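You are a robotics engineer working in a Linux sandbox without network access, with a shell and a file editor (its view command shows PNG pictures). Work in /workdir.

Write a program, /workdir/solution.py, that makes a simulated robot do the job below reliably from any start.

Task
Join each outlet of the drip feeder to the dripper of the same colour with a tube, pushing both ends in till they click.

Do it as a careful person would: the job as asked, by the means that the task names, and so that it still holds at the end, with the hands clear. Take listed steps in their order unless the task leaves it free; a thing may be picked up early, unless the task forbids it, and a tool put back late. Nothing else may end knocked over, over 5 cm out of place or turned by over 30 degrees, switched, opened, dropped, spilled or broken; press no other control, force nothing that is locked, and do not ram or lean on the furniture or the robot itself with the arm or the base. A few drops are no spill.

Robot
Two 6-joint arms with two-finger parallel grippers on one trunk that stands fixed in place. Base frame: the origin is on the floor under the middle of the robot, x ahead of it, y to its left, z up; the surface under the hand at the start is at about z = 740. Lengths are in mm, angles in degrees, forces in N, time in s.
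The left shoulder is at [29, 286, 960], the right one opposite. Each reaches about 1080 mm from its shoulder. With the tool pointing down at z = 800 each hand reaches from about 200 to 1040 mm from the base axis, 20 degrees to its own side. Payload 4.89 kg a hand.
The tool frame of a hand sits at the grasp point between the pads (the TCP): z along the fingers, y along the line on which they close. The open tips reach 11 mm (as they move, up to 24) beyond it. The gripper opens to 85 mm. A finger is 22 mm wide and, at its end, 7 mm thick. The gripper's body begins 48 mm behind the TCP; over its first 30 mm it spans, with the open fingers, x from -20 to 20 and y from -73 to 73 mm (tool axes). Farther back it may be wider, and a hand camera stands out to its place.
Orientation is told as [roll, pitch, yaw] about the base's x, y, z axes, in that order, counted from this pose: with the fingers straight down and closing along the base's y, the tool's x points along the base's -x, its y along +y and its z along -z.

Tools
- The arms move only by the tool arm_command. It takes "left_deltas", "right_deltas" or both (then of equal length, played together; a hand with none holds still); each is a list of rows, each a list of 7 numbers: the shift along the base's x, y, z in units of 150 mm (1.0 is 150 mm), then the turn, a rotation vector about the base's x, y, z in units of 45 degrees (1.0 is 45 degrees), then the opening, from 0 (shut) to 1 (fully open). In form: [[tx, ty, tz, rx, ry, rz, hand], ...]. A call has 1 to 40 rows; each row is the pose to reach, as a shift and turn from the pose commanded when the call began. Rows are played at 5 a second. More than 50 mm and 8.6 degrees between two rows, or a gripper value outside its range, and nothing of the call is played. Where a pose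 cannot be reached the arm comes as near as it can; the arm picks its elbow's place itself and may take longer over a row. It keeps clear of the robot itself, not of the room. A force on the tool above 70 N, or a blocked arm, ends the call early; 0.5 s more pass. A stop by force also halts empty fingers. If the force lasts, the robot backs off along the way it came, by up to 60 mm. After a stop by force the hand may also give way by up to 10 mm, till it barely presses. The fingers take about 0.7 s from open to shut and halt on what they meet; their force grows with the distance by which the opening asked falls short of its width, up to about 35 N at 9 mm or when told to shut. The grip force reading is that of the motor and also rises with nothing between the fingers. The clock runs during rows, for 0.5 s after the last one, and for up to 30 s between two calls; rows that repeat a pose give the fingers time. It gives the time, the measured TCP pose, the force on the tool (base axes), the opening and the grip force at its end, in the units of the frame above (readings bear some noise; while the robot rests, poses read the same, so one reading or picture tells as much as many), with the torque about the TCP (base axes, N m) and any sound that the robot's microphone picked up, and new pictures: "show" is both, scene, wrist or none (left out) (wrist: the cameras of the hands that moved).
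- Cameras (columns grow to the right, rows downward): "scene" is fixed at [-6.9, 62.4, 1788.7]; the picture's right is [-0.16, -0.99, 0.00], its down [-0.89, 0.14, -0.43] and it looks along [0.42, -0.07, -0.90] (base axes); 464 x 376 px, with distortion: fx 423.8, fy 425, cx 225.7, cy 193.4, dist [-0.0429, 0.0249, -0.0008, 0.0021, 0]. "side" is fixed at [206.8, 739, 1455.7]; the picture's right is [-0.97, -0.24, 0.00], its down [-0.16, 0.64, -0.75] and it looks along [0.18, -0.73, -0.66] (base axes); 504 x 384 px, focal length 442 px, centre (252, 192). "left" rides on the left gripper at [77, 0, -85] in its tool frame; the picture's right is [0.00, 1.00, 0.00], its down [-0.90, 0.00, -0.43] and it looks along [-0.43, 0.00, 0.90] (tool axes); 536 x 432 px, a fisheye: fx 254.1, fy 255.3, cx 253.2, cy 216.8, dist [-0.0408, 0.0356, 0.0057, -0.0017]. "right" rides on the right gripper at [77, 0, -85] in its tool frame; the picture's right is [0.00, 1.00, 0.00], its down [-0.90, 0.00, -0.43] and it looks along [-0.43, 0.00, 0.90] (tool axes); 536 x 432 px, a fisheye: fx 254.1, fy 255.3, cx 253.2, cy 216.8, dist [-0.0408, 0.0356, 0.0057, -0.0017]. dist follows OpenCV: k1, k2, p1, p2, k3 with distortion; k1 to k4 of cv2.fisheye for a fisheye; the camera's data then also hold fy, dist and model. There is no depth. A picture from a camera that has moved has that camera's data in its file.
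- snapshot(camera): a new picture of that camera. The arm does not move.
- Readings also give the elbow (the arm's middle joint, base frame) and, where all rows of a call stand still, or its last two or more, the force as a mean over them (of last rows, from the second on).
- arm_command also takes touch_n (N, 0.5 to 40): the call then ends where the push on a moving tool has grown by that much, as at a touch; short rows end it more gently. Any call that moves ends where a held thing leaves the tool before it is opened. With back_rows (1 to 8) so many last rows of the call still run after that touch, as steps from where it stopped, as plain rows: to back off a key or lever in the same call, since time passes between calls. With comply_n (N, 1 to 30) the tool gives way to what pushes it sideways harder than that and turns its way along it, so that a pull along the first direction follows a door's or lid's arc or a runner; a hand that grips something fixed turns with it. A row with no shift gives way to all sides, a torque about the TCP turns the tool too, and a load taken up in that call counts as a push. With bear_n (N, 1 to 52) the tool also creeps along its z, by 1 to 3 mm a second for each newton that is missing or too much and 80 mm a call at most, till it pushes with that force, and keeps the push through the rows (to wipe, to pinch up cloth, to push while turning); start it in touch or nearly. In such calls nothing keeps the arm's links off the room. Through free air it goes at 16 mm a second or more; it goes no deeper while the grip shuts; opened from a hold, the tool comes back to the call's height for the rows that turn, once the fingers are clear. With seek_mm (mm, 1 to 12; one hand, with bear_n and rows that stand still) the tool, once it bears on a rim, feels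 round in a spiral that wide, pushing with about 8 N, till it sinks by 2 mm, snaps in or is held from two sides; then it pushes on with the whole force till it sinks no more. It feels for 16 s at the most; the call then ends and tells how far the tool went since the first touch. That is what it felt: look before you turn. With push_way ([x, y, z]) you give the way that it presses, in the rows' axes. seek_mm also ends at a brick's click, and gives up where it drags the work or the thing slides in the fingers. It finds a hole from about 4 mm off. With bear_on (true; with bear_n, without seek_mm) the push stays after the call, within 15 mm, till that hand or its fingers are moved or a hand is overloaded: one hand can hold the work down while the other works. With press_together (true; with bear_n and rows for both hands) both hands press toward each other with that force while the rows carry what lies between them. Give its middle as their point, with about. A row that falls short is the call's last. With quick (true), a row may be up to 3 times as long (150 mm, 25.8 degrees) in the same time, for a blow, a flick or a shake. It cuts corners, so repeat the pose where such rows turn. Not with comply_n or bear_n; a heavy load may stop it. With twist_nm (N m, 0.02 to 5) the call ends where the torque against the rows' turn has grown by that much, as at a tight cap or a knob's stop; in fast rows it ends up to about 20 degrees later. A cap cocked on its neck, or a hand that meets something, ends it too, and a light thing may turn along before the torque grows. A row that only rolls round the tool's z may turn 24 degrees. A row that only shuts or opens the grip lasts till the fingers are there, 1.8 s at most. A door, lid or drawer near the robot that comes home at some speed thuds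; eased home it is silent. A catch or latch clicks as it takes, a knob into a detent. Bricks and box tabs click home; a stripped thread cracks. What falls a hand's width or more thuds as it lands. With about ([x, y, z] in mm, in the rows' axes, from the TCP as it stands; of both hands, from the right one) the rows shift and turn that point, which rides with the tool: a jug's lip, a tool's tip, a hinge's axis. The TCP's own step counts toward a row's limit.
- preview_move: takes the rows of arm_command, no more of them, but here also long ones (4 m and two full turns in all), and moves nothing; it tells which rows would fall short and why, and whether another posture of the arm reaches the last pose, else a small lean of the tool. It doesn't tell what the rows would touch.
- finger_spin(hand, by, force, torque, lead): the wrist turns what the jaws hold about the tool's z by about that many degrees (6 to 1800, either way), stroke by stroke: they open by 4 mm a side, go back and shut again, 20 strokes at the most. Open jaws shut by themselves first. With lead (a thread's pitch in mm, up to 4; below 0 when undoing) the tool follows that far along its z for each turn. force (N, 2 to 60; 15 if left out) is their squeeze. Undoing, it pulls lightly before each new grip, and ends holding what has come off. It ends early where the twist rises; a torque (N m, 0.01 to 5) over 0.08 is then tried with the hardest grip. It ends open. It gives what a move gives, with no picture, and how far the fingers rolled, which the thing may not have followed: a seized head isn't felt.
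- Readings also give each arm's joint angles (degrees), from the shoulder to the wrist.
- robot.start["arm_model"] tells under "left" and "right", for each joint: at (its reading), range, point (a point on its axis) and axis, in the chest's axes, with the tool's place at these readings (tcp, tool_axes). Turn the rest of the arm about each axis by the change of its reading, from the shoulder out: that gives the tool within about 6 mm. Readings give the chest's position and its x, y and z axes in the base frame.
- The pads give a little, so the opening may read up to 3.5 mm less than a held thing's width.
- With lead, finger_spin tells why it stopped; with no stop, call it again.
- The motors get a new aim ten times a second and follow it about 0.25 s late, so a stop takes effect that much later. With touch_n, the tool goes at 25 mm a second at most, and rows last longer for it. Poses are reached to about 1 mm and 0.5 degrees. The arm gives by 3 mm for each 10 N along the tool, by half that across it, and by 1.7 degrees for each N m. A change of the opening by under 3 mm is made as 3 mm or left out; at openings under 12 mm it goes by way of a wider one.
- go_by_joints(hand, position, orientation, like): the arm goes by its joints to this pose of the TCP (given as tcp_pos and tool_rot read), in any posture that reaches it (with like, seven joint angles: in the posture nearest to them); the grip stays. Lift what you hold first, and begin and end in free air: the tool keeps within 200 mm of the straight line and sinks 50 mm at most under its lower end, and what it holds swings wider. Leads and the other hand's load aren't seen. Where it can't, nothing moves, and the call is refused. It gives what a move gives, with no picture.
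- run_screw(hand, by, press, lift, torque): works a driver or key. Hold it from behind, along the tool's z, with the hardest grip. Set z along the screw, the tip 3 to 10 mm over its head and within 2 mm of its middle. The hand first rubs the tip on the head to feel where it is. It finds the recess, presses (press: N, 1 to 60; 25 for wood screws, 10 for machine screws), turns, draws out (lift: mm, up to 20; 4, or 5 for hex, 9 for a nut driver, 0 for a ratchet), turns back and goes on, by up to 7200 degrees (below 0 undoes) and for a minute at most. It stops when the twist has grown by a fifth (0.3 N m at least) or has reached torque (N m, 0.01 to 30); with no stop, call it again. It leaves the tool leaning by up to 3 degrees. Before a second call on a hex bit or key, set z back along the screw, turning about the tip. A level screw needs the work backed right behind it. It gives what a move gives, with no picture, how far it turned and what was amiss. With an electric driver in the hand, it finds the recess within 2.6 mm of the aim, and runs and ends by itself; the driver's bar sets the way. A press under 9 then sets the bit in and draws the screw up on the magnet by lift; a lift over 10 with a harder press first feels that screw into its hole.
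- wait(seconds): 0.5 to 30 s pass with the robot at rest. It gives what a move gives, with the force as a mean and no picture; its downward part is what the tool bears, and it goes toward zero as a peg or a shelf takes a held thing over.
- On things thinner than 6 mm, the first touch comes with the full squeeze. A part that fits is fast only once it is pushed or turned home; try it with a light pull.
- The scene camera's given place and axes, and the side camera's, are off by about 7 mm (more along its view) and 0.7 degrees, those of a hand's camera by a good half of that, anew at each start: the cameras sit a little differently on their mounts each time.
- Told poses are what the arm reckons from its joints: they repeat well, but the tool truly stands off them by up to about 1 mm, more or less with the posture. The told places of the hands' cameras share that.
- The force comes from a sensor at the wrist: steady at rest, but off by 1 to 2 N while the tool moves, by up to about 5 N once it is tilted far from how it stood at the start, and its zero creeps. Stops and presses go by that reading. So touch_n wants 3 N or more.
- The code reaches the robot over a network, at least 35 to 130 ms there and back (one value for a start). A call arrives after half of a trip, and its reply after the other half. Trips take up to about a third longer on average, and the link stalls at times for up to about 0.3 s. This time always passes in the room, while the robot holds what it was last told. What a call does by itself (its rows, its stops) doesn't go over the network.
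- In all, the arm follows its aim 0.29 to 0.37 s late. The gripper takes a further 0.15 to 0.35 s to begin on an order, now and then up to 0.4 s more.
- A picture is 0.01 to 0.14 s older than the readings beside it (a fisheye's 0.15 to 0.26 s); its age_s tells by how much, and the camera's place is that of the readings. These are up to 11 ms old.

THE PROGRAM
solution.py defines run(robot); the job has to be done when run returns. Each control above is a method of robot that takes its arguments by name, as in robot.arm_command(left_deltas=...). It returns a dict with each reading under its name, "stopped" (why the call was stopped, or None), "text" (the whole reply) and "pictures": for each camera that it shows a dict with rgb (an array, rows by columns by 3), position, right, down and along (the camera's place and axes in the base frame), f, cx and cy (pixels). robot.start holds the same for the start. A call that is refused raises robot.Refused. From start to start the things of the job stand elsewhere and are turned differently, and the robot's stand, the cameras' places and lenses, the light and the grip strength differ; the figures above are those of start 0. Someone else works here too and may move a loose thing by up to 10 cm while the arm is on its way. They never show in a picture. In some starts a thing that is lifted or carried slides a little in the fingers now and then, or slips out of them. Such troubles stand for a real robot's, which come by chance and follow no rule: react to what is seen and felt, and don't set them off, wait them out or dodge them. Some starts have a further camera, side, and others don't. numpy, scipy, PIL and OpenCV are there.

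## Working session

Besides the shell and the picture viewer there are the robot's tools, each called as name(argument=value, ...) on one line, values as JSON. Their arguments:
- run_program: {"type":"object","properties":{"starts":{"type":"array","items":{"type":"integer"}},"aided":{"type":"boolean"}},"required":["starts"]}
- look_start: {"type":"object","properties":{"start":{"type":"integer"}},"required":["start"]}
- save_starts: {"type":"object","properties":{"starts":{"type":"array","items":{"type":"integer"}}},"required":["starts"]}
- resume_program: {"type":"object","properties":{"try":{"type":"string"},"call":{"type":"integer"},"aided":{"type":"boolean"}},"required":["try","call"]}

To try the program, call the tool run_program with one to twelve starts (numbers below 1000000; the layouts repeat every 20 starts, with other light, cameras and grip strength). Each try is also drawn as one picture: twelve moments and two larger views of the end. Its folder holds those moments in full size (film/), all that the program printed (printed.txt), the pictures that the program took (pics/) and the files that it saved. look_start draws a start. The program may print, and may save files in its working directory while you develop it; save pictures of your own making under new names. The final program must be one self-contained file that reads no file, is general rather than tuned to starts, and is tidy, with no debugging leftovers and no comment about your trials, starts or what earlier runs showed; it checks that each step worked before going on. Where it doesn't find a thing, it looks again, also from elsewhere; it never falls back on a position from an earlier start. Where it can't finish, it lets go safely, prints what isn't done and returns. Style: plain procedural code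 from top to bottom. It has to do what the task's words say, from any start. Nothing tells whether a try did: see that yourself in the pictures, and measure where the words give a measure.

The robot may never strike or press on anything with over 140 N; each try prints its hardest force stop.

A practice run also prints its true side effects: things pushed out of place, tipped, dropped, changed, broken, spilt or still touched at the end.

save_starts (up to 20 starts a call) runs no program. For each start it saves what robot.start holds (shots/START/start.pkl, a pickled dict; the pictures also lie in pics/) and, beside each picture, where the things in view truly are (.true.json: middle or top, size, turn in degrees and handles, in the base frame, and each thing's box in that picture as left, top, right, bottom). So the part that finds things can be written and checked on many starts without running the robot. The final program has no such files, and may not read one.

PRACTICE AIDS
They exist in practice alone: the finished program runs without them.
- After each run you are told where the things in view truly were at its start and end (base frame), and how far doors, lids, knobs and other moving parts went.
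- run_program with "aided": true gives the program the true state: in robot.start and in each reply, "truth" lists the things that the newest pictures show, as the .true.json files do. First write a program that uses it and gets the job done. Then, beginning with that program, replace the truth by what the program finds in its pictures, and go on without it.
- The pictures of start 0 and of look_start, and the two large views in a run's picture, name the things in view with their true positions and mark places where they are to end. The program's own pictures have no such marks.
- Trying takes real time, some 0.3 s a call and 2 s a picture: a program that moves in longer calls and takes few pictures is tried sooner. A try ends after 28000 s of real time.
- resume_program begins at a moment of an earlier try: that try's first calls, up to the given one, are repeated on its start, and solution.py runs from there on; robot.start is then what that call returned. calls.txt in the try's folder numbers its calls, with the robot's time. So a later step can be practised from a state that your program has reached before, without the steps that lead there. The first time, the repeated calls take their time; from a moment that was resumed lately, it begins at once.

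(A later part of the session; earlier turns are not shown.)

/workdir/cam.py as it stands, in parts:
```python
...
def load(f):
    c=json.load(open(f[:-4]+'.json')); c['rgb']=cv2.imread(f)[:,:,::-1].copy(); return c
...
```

```bash
cd /workdir && ls && cat base.py && cat cam.py && cat kin.py
```

```text
base.py
cam.py
crop.py
kin.py
main.py
mm.py
mont.py
pics
runs
shots
solution.py
start0
t1.py
t2.py
t3.py
t4.py
t5.py
t6.py
t7.py
t8.py
tr.py
v
import numpy as np, cv2, pickle, time
from scipy.spatial.transform import Rotation as Rot
R0 = np.diag([-1.0, 1.0, -1.0])
def rot(rpy): return Rot.from_euler('xyz', rpy, degrees=True).as_matrix() @ R0
def rpy(R): return Rot.from_matrix(R @ R0.T).as_euler('xyz', degrees=True)
def lean(yaw, tilt): return rot([0, -tilt, yaw])
class Arm:
    def __init__(s, robot):
        s.robot = robot; s.r = robot.start; s.grip = {h: min(1, s.r[h+'_width']/85) for h in ('left','right')}
    def pose(s, h): return np.array(s.r[h+'_tcp_pos']), rot(s.r[h+'_tool_rot'])
    def rows(s, h, way, grip=None, step=40, astep=7.5, hold=0):
        p0, Ra = s.pose(h); p, R = p0, Ra; rows = []
        if grip is not None: s.grip[h] = grip
        for q, Q in way:
            q = np.array(q, float); Q = R if Q is None else Q
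            rv = Rot.from_matrix(Q @ R.T).as_rotvec()
            n = max(1, int(np.ceil(max(np.linalg.norm(q-p)/step, np.degrees(np.linalg.norm(rv))/astep))))
            for k in range(1, n+1):
                Rk = Rot.from_rotvec(rv*k/n).as_matrix() @ R
                rows.append([*((p+(q-p)*k/n-p0)/150), *(Rot.from_matrix(Rk @ Ra.T).as_rotvec(degrees=True)/45), s.grip[h]])
            p, R = q, Q
        rows += [rows[-1]]*hold
        return [[float(a) for a in r] for r in rows]
    def go(s, h, p, R=None, grip=None, step=40, astep=7.5, hold=0, **kw):
        t=time.time()
        rows = s.rows(h, [(p, R)], grip, step, astep, hold)
        s.r = s.robot.arm_command(**{h+'_deltas': rows}, **kw)
        r=s.r
        print('go', h, np.round(p,1), len(rows), '->', r[h+'_tcp_pos'], r[h+'_tool_rot'], 'F', r[h+'_force'], 'w', r[h+'_width'], r[h+'_gripper_force'], r['stopped'], 't', r['t'], [(k,r[k]) for k in r if k not in s.robot.start and 'allow' not in k and 'mean' not in k], 'real %.1f'%(time.time()-t))
        return r
    def both(s, L, Rr, step=40, astep=7.5, hold=0, **kw):
        t=time.time()
        a=s.rows('left', L, None, step, astep); b=s.rows('right', Rr, None, step, astep)
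        n=max(len(a),len(b))+hold
        a+= [a[-1]]*(n-len(a)); b+=[b[-1]]*(n-len(b))
        s.r=r=s.robot.arm_command(left_deltas=a,right_deltas=b,**kw)
        print('go both', n, r['left_tcp_pos'], r['left_tool_rot'], r['right_tcp_pos'], r['right_tool_rot'], r['stopped'], 't', r['t'], [(k,r[k]) for k in r if k not in s.robot.start and 'allow' not in k and 'mean' not in k], 'real %.1f'%(time.time()-t))
        return r
O=np.array([544.2,-20.3,749]); YAW=1.2
def W(x,y,z): return O+Rot.from_euler('z',YAW,degrees=True).apply([x,y,z])
def tip_in_tool(t):
    a=np.radians(t); d=np.array([-np.cos(a),0,np.sin(a)]); up=np.array([-np.sin(a),0,-np.cos(a)])
    axis_pt=np.array([11,0,24])+5.5*up
    return axis_pt+d*(22*np.cos(a)+1.5+12), d
def near(r,p):
    th=r['truth']['things'] if isinstance(r['truth'],dict) else r['truth']
    c=min((np.array(t['centre']) for t in th if t['name']=='tube end'),key=lambda c:np.linalg.norm(c-p))
    k=min((np.array(k) for t in th if t['name']=='drip tube' for k in t['corners']),key=lambda k:np.linalg.norm(c-k))
    print('near',c,k); return c,np.degrees(np.arctan2(*(c-k)[1::-1]))
def pick(a,h,c,yaw,t):
    R=lean(yaw,t); tip,d=tip_in_tool(t); c=np.array([c[0],c[1],755.5])
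    p=c+R@d*21-R@tip
    a.go(h,p+[0,0,60],R,grip=0.3); a.go(h,p,R); a.go(h,p,R,grip=0,show='wrist'); return p,R
import numpy as np, cv2, json
def load(f):
    c=json.load(open(f[:-4]+'.json')); c['rgb']=cv2.imread(f)[:,:,::-1].copy(); return c
def axes(c): return np.array([c['right'],c['down'],c['along']],float)
def project(c,P):
    q=(np.asarray(P,float)-c['position'])@axes(c).T
    k=c.get('dist',[0]*5)
    if c.get('model')=='fisheye':
        r=np.hypot(q[...,0],q[...,1])+1e-9; t=np.arctan2(r,q[...,2]); t2=t*t
        s=t*(1+t2*(k[0]+t2*(k[1]+t2*(k[2]+t2*k[3]))))/r
        x,y=q[...,0]*s,q[...,1]*s
    else:
        x,y=q[...,0]/q[...,2],q[...,1]/q[...,2]; r2=x*x+y*y; g=1+r2*(k[0]+r2*(k[1]+r2*k[4]))
        x,y=x*g+2*k[2]*x*y+k[3]*(r2+2*x*x),y*g+k[2]*(r2+2*y*y)+2*k[3]*x*y
    return np.stack([c['cx']+c['f']*x,c['cy']+c.get('fy',c['f'])*y],-1)
def ray(c,uv):
    uv=np.asarray(uv,float); x=(uv[...,0]-c['cx'])/c['f']; y=(uv[...,1]-c['cy'])/c['fy']; k=c['dist']
    d=np.hypot(x,y)+1e-9; t=d.copy()
    for _ in range(12):
        t2=t*t; t=d/(1+t2*(k[0]+t2*(k[1]+t2*(k[2]+t2*k[3]))))
    return np.stack([x/d*np.sin(t),y/d*np.sin(t),np.cos(t)],-1)@axes(c)
def ortho(c,o,u,v,w,h,res):
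    a,b=np.meshgrid((np.arange(w)-w/2)*res,(np.arange(h)-h/2)*res)
    P=np.array(o,float)+a[...,None]*np.array(u,float)+b[...,None]*np.array(v,float)
    m=project(c,P).astype(np.float32)
    return cv2.remap(c['rgb'],m[...,0],m[...,1],cv2.INTER_CUBIC)
def tri(obs):
    A=np.zeros((3,3));b=np.zeros(3)
    for c,uv in obs:
        d=ray(c,uv);d/=np.linalg.norm(d);M=np.eye(3)-np.outer(d,d);A+=M;b+=M@np.array(c['position'])
    p=np.linalg.solve(A,b)
    return p,[np.round(project(c,p)-uv,1).tolist() for c,uv in obs]
import numpy as np, pickle
from base import rot, lean, rpy, Rot
S=pickle.load(open('/workdir/shots/0/start.pkl','rb'))
M=S['arm_model']; CH=np.array([0,0,960.])
J=[0,1,3,4,5,6]
def fk(h,q):
    m=M[h]; R=np.eye(3); t=np.zeros(3); pts=[]; axs=[]
    for j,a in zip(J,q):
        p=np.array(m['point'][j]); ax=np.array(m['axis'][j]); ax=ax/np.linalg.norm(ax)
        pts.append(R@p+t+CH); axs.append(R@ax)
        Q=Rot.from_rotvec(ax*np.radians(a-m['at'][j])).as_matrix()
        t=t+R@(p-Q@p); R=R@Q
    return R@np.array(m['tcp'])+t+CH, R@np.array(m['tool_axes']).T, np.array(pts), np.array(axs)
def home(h): return np.array(M[h]['at'])[J]
def ik(h,p,R,q):
    q=q.copy()
    for _ in range(30):
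        P,Q,pts,axs=fk(h,q)
        e=np.r_[(p-P)/300,Rot.from_matrix(R@Q.T).as_rotvec()]
        if np.linalg.norm(e)<1e-4: break
        Jm=np.vstack([np.cross(axs,P-pts).T/300,axs.T])
        d=Jm.T@np.linalg.solve(Jm@Jm.T+1e-4*np.eye(6),e)
        q+=np.degrees(d*min(1,.3/np.abs(d).max()))
    return q,np.linalg.norm(e)
def track(h,q,p,R,n=8):
    P,Q,_,_=fk(h,q); rv=Rot.from_matrix(R@Q.T).as_rotvec(); out=[]
    for k in range(1,n+1):
        q,e=ik(h,P+(np.array(p)-P)*k/n,Rot.from_rotvec(rv*k/n).as_matrix()@Q,q); out.append((q,e))
    return out
def caps(h,q):
    P,R,p,a=fk(h,q); z=R[:,2]; x=R[:,0]; y=R[:,1]
    lat=p[3]-p[4]; lat/=np.linalg.norm(lat)
    up=p[4]-p[5]; up/=np.linalg.norm(up)
    return {'upper':(p[1],p[2]+(p[1]-p[0]),62),'elbow':(p[2]+1.3*(p[1]-p[0]),p[2]+20*lat,62),'fore':(p[2],p[3]-up*0,45),
            'w1':(p[3]+20*lat,p[4],45),'w2':(p[4]+25*up,p[5],43),'w3':(p[5]-20*z,P-100*z,42),
            'knuck':(P-70*z-45*y,P-70*z+45*y,22),'fing':(P-60*z,P+10*z,20),'cam':(P-110*z,P-90*z+80*x,18),'box':(P-80*z,P-80*z-45*x,24)}
def segd(a,b,c,d):
    t=np.linspace(0,1,12)[:,None]; A=a+(b-a)*t; B=c+(d-c)*t
    return np.linalg.norm(A[:,None]-B[None],axis=2).min()
def clear(ql,qr):
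    L=caps('left',ql);Rr=caps('right',qr)
    return min((round(segd(a,b,c,d)-r-s),k,m) for k,(a,b,r) in L.items() for m,(c,d,s) in Rr.items())
def low(h,q):
    return min((round(min(a[2],b[2])-r),k) for k,(a,b,r) in caps(h,q).items() if k in('fore','w1','w2'))
def lim(h,q):
    r=np.array(M[h]['range'])[J]; return round(min((q-r[:,0]).min(),(r[:,1]-q).min()))
import json,glob
def frames():
    out=[]
    for i in range(20):
        ends=set()
        for f in glob.glob(f'/workdir/shots/{i}/pics/*.true.json'):
            for t in json.load(open(f))['things']:
                if t['name']=='tube end': ends.add(tuple(t['centre'][:2]))
        e=np.array(sorted(ends)); ym=e[:,1].max()
        L=e[e[:,1]>ym-100]; Mi=e[(e[:,1]<ym-200)&(e[:,1]>ym-400)]
        v=L.mean(0)-Mi.mean(0); yaw=np.degrees(np.arctan2(-v[0],v[1])); v/=np.linalg.norm(v); u=np.array([v[1],-v[0]])
        o=Mi.mean(0)+124.2*u-91.6*v
        out.append((np.r_[o,749],yaw))
    return out
def place(fr,p):
    o,yaw=fr; return o+Rot.from_euler('z',yaw,degrees=True).apply(p)
```

```bash
cd /workdir && cat main.py && cat t2.py && cat mm.py crop.py && ls runs shots/0 shots/0/pics
```

```text
import builtins
def run(robot):
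    a = Arm(robot); a.grip={'left':0,'right':0}
    global print
    print=lambda *k:None
    R=lean(60,-60); tip,d=tip_in_tool(30); hole=np.array([570.3,187,829.5]); pl=hole-R@tip
    ex=np.array([.5,.866,0]); ey=np.array([-.866,.5,0])
    for u,v in ((0,0),(0,1.5),(0,-1.5),(0,3),(0,-3),(1.5,0),(-1.5,0),(3,0),(-3,0),(0,4.5)):
        q=pl+u*ex+v*ey
        a.go('left',q+[0,0,4],R)
        f0=np.array(a.r['left_force'])
        r=a.go('left',q+[0,0,-8],R,step=2)
        e=np.array(r['left_tcp_pos'])-pl; f=np.array(r['left_force'])-f0
        builtins.print((u,v),'pos %.1f %.1f %.1f'%(e@ex,e@ey,e[2]),'F %.1f %.1f %.1f'%(f@ex,f@ey,f[2]),r.get('heard'),r['stopped'],r['left_width'])
        a.go('left',q+[0,0,4],R)
    robot.snapshot(camera='left')
from cam import *
from scipy.optimize import least_squares
from scipy.spatial.transform import Rotation as Rot
D='runs/002_start0/pics/%03d_left.png'
C={i:load(D%i) for i in (1,2,3,4,5,6,8,9,10,12,13)}
def m(i,x,y):
    k=[3,4,5,6,8,9,10,12,13].index(i); return (C[i],np.array([(x-643*(k%3)+.5)/1.2-.5,(y-518*(k//3)+.5)/1.2-.5]))
T={'white':[m(3,131,323),m(4,778,344),m(5,1459,311),m(6,26,802)],
'yellow':[m(3,437,319),m(5,1739,339),m(6,168,803),m(8,722,713)],
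'red':[m(3,310,326),m(6,99,803)],
'blue':[m(4,952,327),m(5,1700,337),m(6,131,803)],
'purple':[m(4,846,340),m(5,1593,329),m(6,71,802)],
'd blue':[m(6,292,864),m(8,829,766),m(9,1464,763)],
'd yel':[m(6,397,858),m(8,963,763)],
'd red':[m(6,478,849),m(8,1092,761)],
'pc':[m(6,513,807),m(8,1134,714),m(9,1815,706)],
'fb':[m(3,455,268),m(6,207,778),m(8,766,695),m(4,1048,254),m(9,1364,647)],
't1':[m(6,530,571),m(10,349,1151),m(12,1003,1197),m(13,1673,1310)],
't2':[m(6,522,623),m(10,349,1222),m(12,1000,1294),m(13,1597,1311),m(8,1109,552)],
't3':[m(6,513,672),m(10,347,1287),m(13,1520,1313),m(8,1105,608)],
't4':[m(3,475,213),m(4,1011,196),m(6,177,722),m(8,739,632)],
't5':[m(3,508,150),m(4,987,119),m(6,167,672),m(8,732,580)],
}
def fix(c,x):
    A=axes(c); c=dict(c); c['position']=np.array(c['position'])+x[:3]@A
    c['right'],c['down'],c['along']=Rot.from_rotvec(np.radians(x[3:6])).as_matrix().T@A; return c
def res(x):
    out=[x[:3]/4*.5,x[3:6]/.4*.5]
    for k,o in enumerate(T.values()):
        for c,uv in o: out.append(project(fix(c,x),x[6+3*k:9+3*k])-uv)
    return np.concatenate(out)
x=np.concatenate([np.zeros(6)]+[tri(o)[0] for o in T.values()])
s=least_squares(res,x,loss='soft_l1');print(s.x[:6].round(2),np.std(s.fun))
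for k,n in enumerate(T): print(n,s.x[6+3*k:9+3*k].round(1))
import sys, numpy as np, cv2
out=sys.argv[1]; sc=float(sys.argv[2]); cols=int(sys.argv[3]); fs=sys.argv[4:]
ims=[]
for f in fs:
    im=cv2.imread(f); c=np.zeros((432,536,3),np.uint8); h,w=min(432,im.shape[0]),min(536,im.shape[1]); c[:h,:w]=im[:h,:w]
    im=cv2.resize(c,None,fx=sc,fy=sc,interpolation=cv2.INTER_CUBIC if sc>1 else cv2.INTER_AREA)
    cv2.putText(im,f.split('/')[-1][:-4],(5,20),0,0.6,(0,0,255),2)
    ims.append(im)
while len(ims)%cols: ims.append(ims[0]*0)
cv2.imwrite(out,np.vstack([np.hstack(ims[i:i+cols]) for i in range(0,len(ims),cols)]))
import sys, cv2
f=sys.argv[1]; x0,y0,x1,y1=[int(a) for a in sys.argv[2:6]]; sc=float(sys.argv[6])
im=cv2.imread(f)[y0:y1,x0:x1]
cv2.imwrite(sys.argv[7] if len(sys.argv)>7 else 'v/c.png',cv2.resize(im,None,fx=sc,fy=sc,interpolation=cv2.INTER_CUBIC))
runs:
002_start0
003_start0
004_start0
004_start20
005_start0
006_start0
006_start7
007_start0

shots/0:
pics
start.pkl

shots/0/pics:
000_left.json
000_left.png
000_left.true.json
000_right.json
000_right.png
000_right.true.json
000_scene.json
000_scene.png
000_scene.true.json
000_side.json
000_side.png
000_side.true.json
```

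View /workdir/start0/pics/000_scene.png

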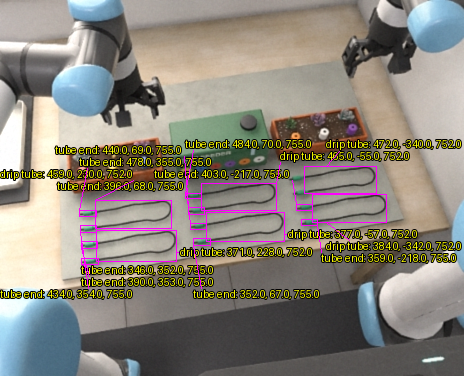

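View /workdir/start0/pics/000_left.png

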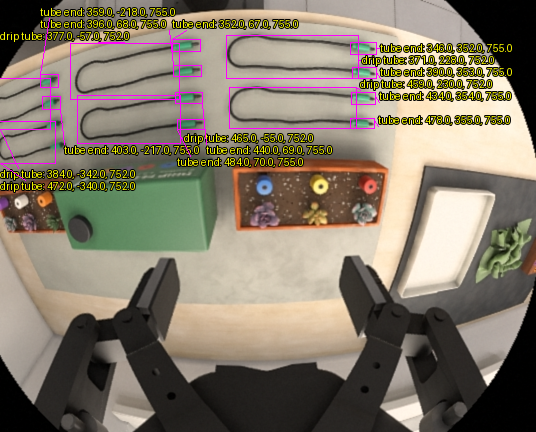

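```bash
cd /workdir && python3 mm.py v/a.png 0.75 4 shots/{1,2,3,5,7,9,11,13,15,16,17,19}/pics/000_left.png && python3 mm.py v/b.png 0.75 4 shots/{1,2,3,5,7,9,11,13,15,16,17,19}/pics/000_right.png; python3 -c "
import pickle
for i in range(20):
    s=pickle.load(open(f'shots/{i}/start.pkl','rb'))
    print(i,s['left_tcp_pos'],s['right_tcp_pos'],s['left_tool_rot'],list(s['pictures']),s['chest position'], s['pictures']['left']['rgb'].shape, round(s['pictures']['left']['f']), s['pictures']['left'].get('model'))
print(s.keys()); print({k:v for k,v in s['pictures']['left'].items() if k!='rgb'}); print(s['arm_model'])
"
```

```text
0 [533.7, 172.1, 1072.3] [565.7, -348.9, 1082.6] [0.0, -0.1, 0.0] ['scene', 'right', 'left', 'side'] [-0.0, -0.1, 960.0] (432, 536, 3) 254 fisheye
1 [470.3, 60.0, 1146.6] [542.9, -366.9, 1097.1] [0.0, 0.0, 0.0] ['scene', 'right', 'left', 'side'] [0.1, -0.0, 960.1] (432, 536, 3) 254 fisheye
2 [552.4, 92.6, 1103.3] [497.1, -427.5, 1135.1] [0.0, 0.0, 0.1] ['scene', 'right', 'left', 'side'] [-0.0, 0.1, 960.0] (432, 536, 3) 254 fisheye
3 [559.1, 37.9, 1043.6] [511.9, -431.3, 1132.7] [0.0, 0.0, 0.0] ['scene', 'right', 'left', 'side'] [-0.1, -0.1, 959.8] (432, 536, 3) 254 fisheye
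4 [541.7, 144.8, 1146.8] [531.2, -265.2, 1120.1] [0.0, 0.0, 0.0] ['scene', 'right', 'left', 'side'] [0.2, 0.1, 959.9] (432, 536, 3) 254 fisheye
5 [637.5, 167.4, 1067.2] [527.5, -369.0, 1135.3] [0.0, 0.0, 0.0] ['scene', 'right', 'left', 'side'] [-0.1, -0.0, 960.1] (432, 536, 3) 254 fisheye
6 [595.8, 319.4, 1050.9] [662.2, -305.3, 1077.6] [0.0, 0.0, 0.1] ['scene', 'right', 'left', 'side'] [-0.1, -0.0, 960.0] (432, 536, 3) 254 fisheye
7 [527.1, 190.3, 1048.8] [572.6, -348.2, 1117.7] [0.0, 0.0, 0.0] ['scene', 'right', 'left', 'side'] [-0.2, -0.0, 959.9] (432, 536, 3) 254 fisheye
8 [516.2, 219.0, 1067.3] [604.0, -331.7, 1103.1] [0.0, 0.0, 0.0] ['scene', 'right', 'left', 'side'] [0.0, 0.2, 960.0] (432, 536, 3) 254 fisheye
9 [554.7, 80.2, 1073.2] [563.8, -377.0, 1077.1] [0.0, 0.0, 0.0] ['scene', 'right', 'left', 'side'] [0.1, 0.1, 960.0] (432, 536, 3) 254 fisheye
10 [559.1, -40.5, 1087.6] [368.1, -472.8, 1051.8] [0.0, 0.0, 0.1] ['scene', 'right', 'left', 'side'] [-0.1, -0.1, 960.1] (432, 536, 3) 254 fisheye
11 [529.3, 184.4, 1145.8] [675.1, -344.4, 1078.2] [0.0, 0.0, 0.0] ['scene', 'right', 'left', 'side'] [0.2, -0.0, 960.1] (432, 536, 3) 254 fisheye
12 [546.5, 124.3, 1062.6] [547.1, -434.3, 1106.4] [0.0, 0.0, 0.0] ['scene', 'right', 'left', 'side'] [0.0, -0.2, 960.0] (432, 536, 3) 254 fisheye
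13 [553.6, 87.4, 1064.0] [664.0, -455.1, 1043.1] [0.0, 0.0, 0.0] ['scene', 'right', 'left', 'side'] [-0.3, 0.2, 960.1] (432, 536, 3) 254 fisheye
14 [549.7, 110.3, 1060.7] [478.2, -291.6, 1134.0] [0.0, 0.0, 0.1] ['scene', 'right', 'left', 'side'] [0.0, -0.1, 959.8] (432, 536, 3) 254 fisheye
15 [544.3, 133.0, 1131.1] [512.2, -347.5, 1087.5] [0.0, 0.0, 0.0] ['scene', 'right', 'left', 'side'] [0.2, 0.1, 960.0] (432, 536, 3) 254 fisheye
16 [560.2, 24.2, 1078.5] [485.4, -440.6, 1091.9] [-0.1, -0.1, 0.0] ['scene', 'right', 'left', 'side'] [-0.0, -0.2, 960.1] (432, 536, 3) 254 fisheye
17 [468.3, 77.8, 1146.3] [579.4, -362.2, 1062.8] [0.0, 0.0, 0.0] ['scene', 'right', 'left', 'side'] [0.1, -0.0, 960.0] (432, 536, 3) 254 fisheye
18 [599.8, 172.7, 1103.8] [537.9, -327.5, 1063.4] [-0.1, -0.1, 0.0] ['scene', 'right', 'left', 'side'] [-0.1, -0.0, 959.9] (432, 536, 3) 254 fisheye
19 [511.3, 230.0, 1121.3] [538.8, -265.3, 1048.7] [0.0, 0.0, 0.0] ['scene', 'right', 'left', 'side'] [0.0, -0.0, 960.0] (432, 536, 3) 254 fisheye
dict_keys(['stopped', 'text', 't', 'left_tcp_pos', 'left_tool_rot', 'left_force', 'left_moment', 'left_width', 'left_gripper_force', 'left_joint angles', 'left_elbow', 'right_tcp_pos', 'right_tool_rot', 'right_force', 'right_moment', 'right_width', 'right_gripper_force', 'right_joint angles', 'right_elbow', 'chest position', 'chest axes', 'pictures', 'arm_model'])
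{'position': array([ 434.2,  229.7, 1205.7]), 'right': array([4.0e-04, 1.0e+00, 1.4e-03]), 'down': array([ 0.9031, -0.001 ,  0.4293]), 'along': array([ 0.4293,  0.001 , -0.9031]), 'f': 254.1, 'cx': 253.2, 'cy': 216.8, 'fy': 255.3, 'dist': array([-0.0408,  0.0356,  0.0057, -0.0017]), 'model': 'fisheye', 'age_s': 0.218}
{'left': {'at': [6.95, -2.79, 0.0, 95.89, 93.12, 90.0, 6.94], 'range': [[-170.0, 170.0], [-95.0, 112.0], [0.0, 0.0], [2.0, 164.0], [-66.0, 273.0], [-170.0, 170.0], [-175.0, 175.0]], 'point': [[60.0, 420.0, 0.0], [43.3, 283.0, 0.0], [43.3, 283.0, 0.0], [38.6, 415.6, 424.5], [427.2, 368.2, 403.3], [411.8, 242.1, 403.3], [511.1, 230.0, 303.3]], 'axis': [[0.0, 0.0, -1.0], [0.121, 0.9926, 0.0], [0.0, 0.0, 0.0], [0.121, 0.9926, 0.0], [-0.121, -0.9926, 0.0], [0.9926, -0.121, 0.0003], [-0.0003, 0.0, 1.0]], 'slides': [False, False, False, False, False, False, False], 'tcp': [511.1, 230.0, 161.3], 'tool_axes': [[-1.0, 0.0002, -0.0003], [0.0002, 1.0, 0.0], [0.0003, 0.0, -1.0]]}, 'right': {'at': [2.49, 0.56, 0.0, 103.38, 104.02, 90.0, 2.49], 'range': [[-170.0, 170.0], [-95.0, 112.0], [0.0, 0.0], [2.0, 164.0], [-66.0, 273.0], [-170.0, 170.0], [-175.0, 175.0]], 'point': [[60.0, -420.0, 0.0], [54.0, -282.1, 0.0], [54.0, -282.1, 0.0], [63.8, -412.8, 425.0], [443.9, -396.3, 330.6], [438.4, -269.4, 330.6], [538.5, -265.1, 230.7]], 'axis': [[0.0, 0.0, 1.0], [-0.0434, 0.9991, 0.0], [0.0, 0.0, 0.0], [-0.0434, 0.9991, 0.0], [0.0434, -0.9991, 0.0], [-0.9991, -0.0434, -0.0015], [0.0015, 0.0001, -1.0]], 'slides': [False, False, False, False, False, False, False], 'tcp': [538.7, -265.1, 88.7], 'tool_axes': [[-1.0, 0.0, -0.0015], [0.0, 1.0, 0.0001], [0.0015, 0.0001, -1.0]]}}
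```

View /workdir/v/a.png

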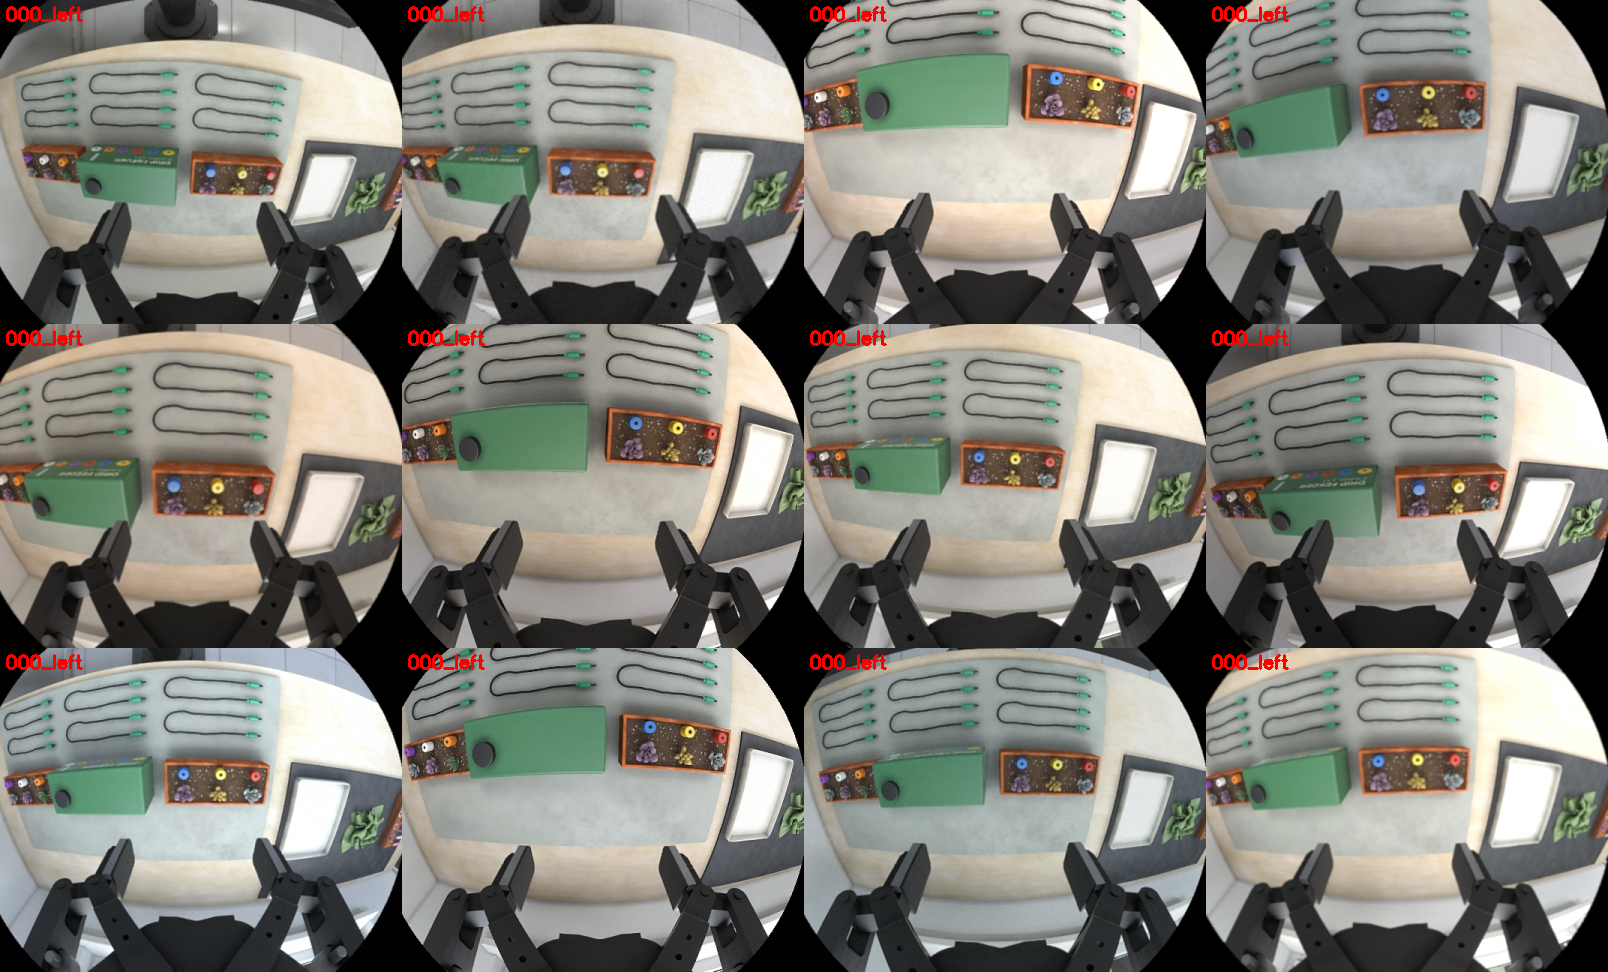

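View /workdir/v/b.png

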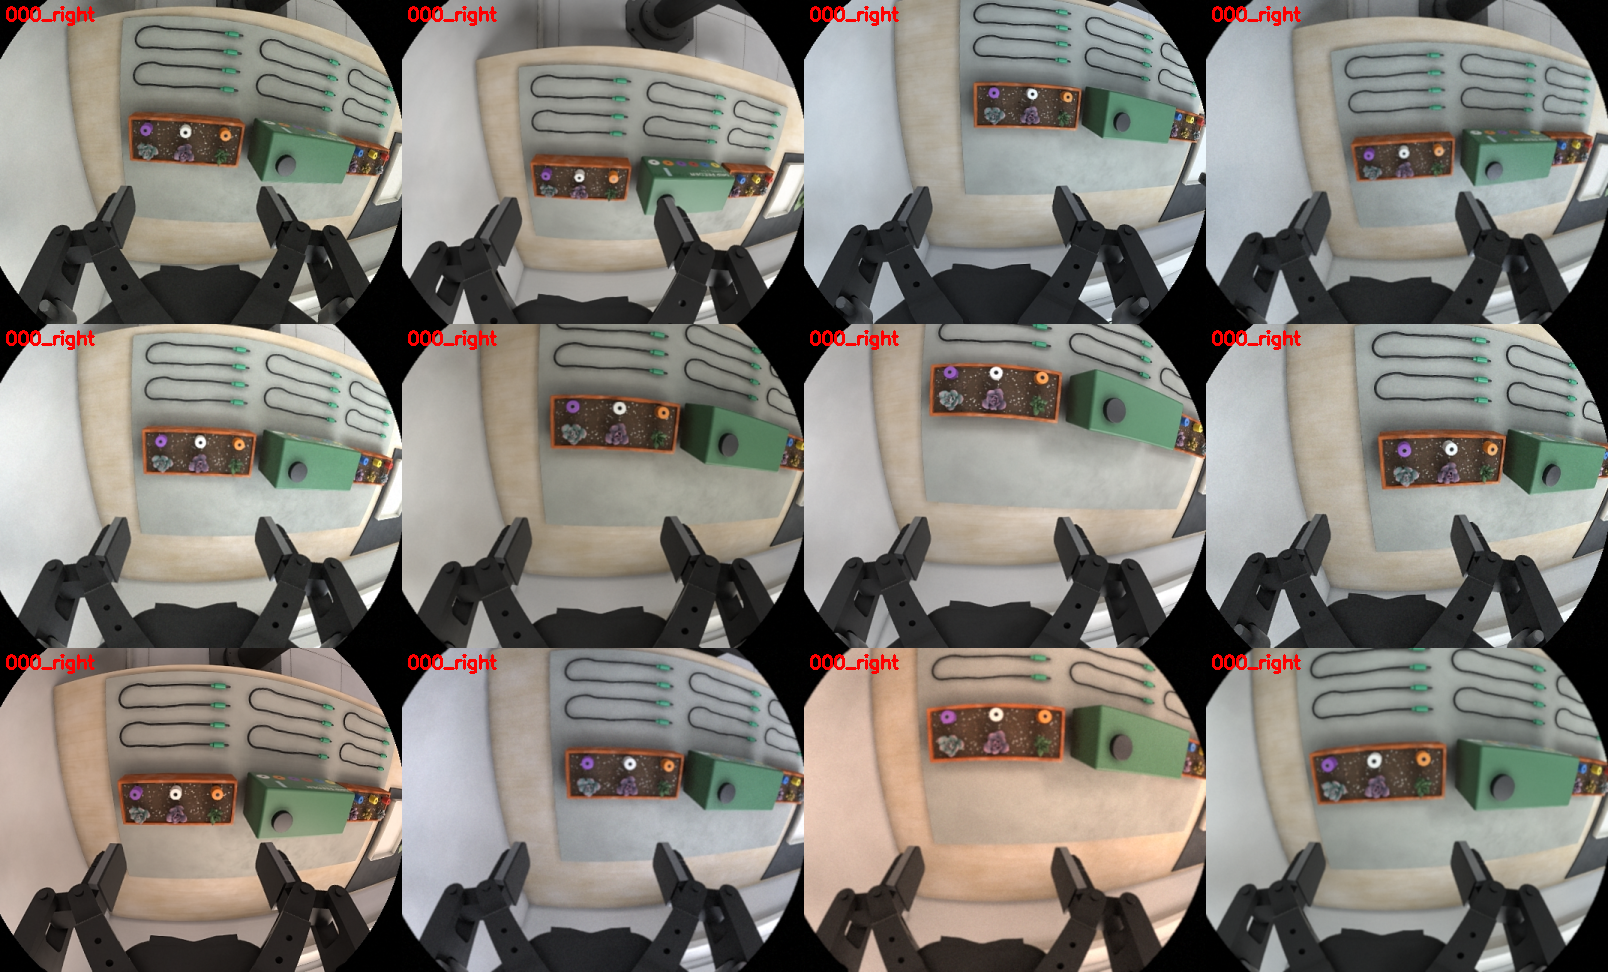

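```bash
cd /workdir && cat runs/007_start0/printed.txt | cut -c1-200 | head -20; tail -5 runs/007_start0/calls.txt | cut -c1-250; for d in runs/*; do echo $d $(ls $d/pics/*.png | wc -l); done; python3 -c "
import json
t=json.load(open('shots/0/pics/000_left.true.json'))
print(t.keys()); print(t['things'][0]); print([x for x in t['things'] if x['name']=='tube end'][0])"; cat runs/005_start0/printed.txt | cut -c1-220 | tail -12
```

```text
(0, 0) pos 0.1 0.2 -6.0 F -3.0 -0.4 9.7 None None 12.9
(0, 1.5) pos 0.6 0.5 -5.2 F -0.1 -2.2 8.9 None None 12.9
(0, -1.5) pos 0.5 -0.7 -5.4 F 1.8 4.4 7.5 None None 13.3
(0, 3) pos 1.3 3.1 -1.0 F 0.5 2.9 26.7 None None 12.9
(0, -3) pos 1.7 -2.6 -1.4 F 0.5 1.3 21.2 None None 12.9
(1.5, 0) pos 1.1 -0.2 -6.0 F -1.4 -1.3 6.5 None None 12.9
(-1.5, 0) pos -0.4 0.2 -6.0 F 1.9 -1.5 6.3 None None 12.9
(3, 0) pos 4.0 -0.3 -1.1 F -0.6 1.4 23.4 None None 12.9
(-3, 0) pos -2.1 -0.1 -6.6 F -0.8 0.9 5.3 None None 12.9
(0, 4.5) pos 0.5 4.0 -1.3 F -0.5 -0.4 24.1 None None 12.9
46 65.0 s arm_command
47 66.0 s arm_command
48 68.1 s arm_command
49 69.1 s arm_command
50 69.2 s snapshot
runs/002_start0 18
runs/003_start0 24
runs/004_start0 24
runs/004_start20 24
runs/005_start0 22
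runs/006_start0 22
runs/006_start7 22
runs/007_start0 3
dict_keys(['time_s', 'things'])
{'name': 'drip tube', 'centre': [371.0, 228.0, 752.0], 'corners': [[346.0, 332.0, 755.0], [354.0, 140.0, 751.0], [387.0, 137.0, 751.0], [390.0, 333.0, 755.0]], 'top_z': 755.0, 'box': [226, 35, 358, 78]}
{'name': 'tube end', 'centre': [346.0, 352.0, 755.0], 'size': [13.0, 13.0, 42.0], 'yaw': 42.0, 'tilt': 90, 'foot_top_z': [749.0, 762.0], 'box': [350, 42, 376, 54]}
left_elbow: [310.0, 454.9, 1302.1]
right_tcp_pos: [433.0, 6.9, 860.3]
right_tool_rot: [0.0, -19.9, 19.9]
right_force: [-0.2, 1.4, 0.9]
right_moment: [-0.18, 0.02, -0.07]
right_width: 12.9
right_gripper_force: 34.4
right_joint angles: [37.7, 19.2, 0.0, 122.2, 160.4, 95.9, 16.9]
right_elbow: [167.0, -329.0, 1361.0]
left joints allow a turn about the tool's z of: [200.0, -140.0]
chest position: [-1.2, -0.5, 959.9]
chest axes: [[1.0, 0.0, 0.0014], [0.0, 1.0, 0.0006], [-0.0014, -0.0006, 1.0]]
```

```bash
cd /workdir && python3 mm.py v/a.png 0.75 4 runs/002_start0/pics/00[3-9]_left.png runs/002_start0/pics/01[0-3]_left.png; ls runs/005_start0/pics/*.png runs/003_start0/pics/*.png | xargs -n1 basename | tr '\n' ' '
```

```text
000_left.png 000_right.png 000_scene.png 000_side.png 004_left.png 005_left.png 006_right.png 008_left.png 010_right.png 011_left.png 011_scene.png 012_right.png 013_left.png 013_scene.png 014_right.png 015_left.png 015_scene.png 016_right.png 017_left.png 017_scene.png 018_left.png 018_scene.png 019_right.png 020_side.png 000_left.png 000_right.png 000_scene.png 000_side.png 002_right.png 005_right.png 010_left.png 012_left.png 012_scene.png 013_side.png 014_right.png 014_scene.png 017_right.png 020_left.png 020_right.png 020_scene.png 021_side.png 022_left.png 022_scene.png 033_left.png 034_right.png 035_side.png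 
```

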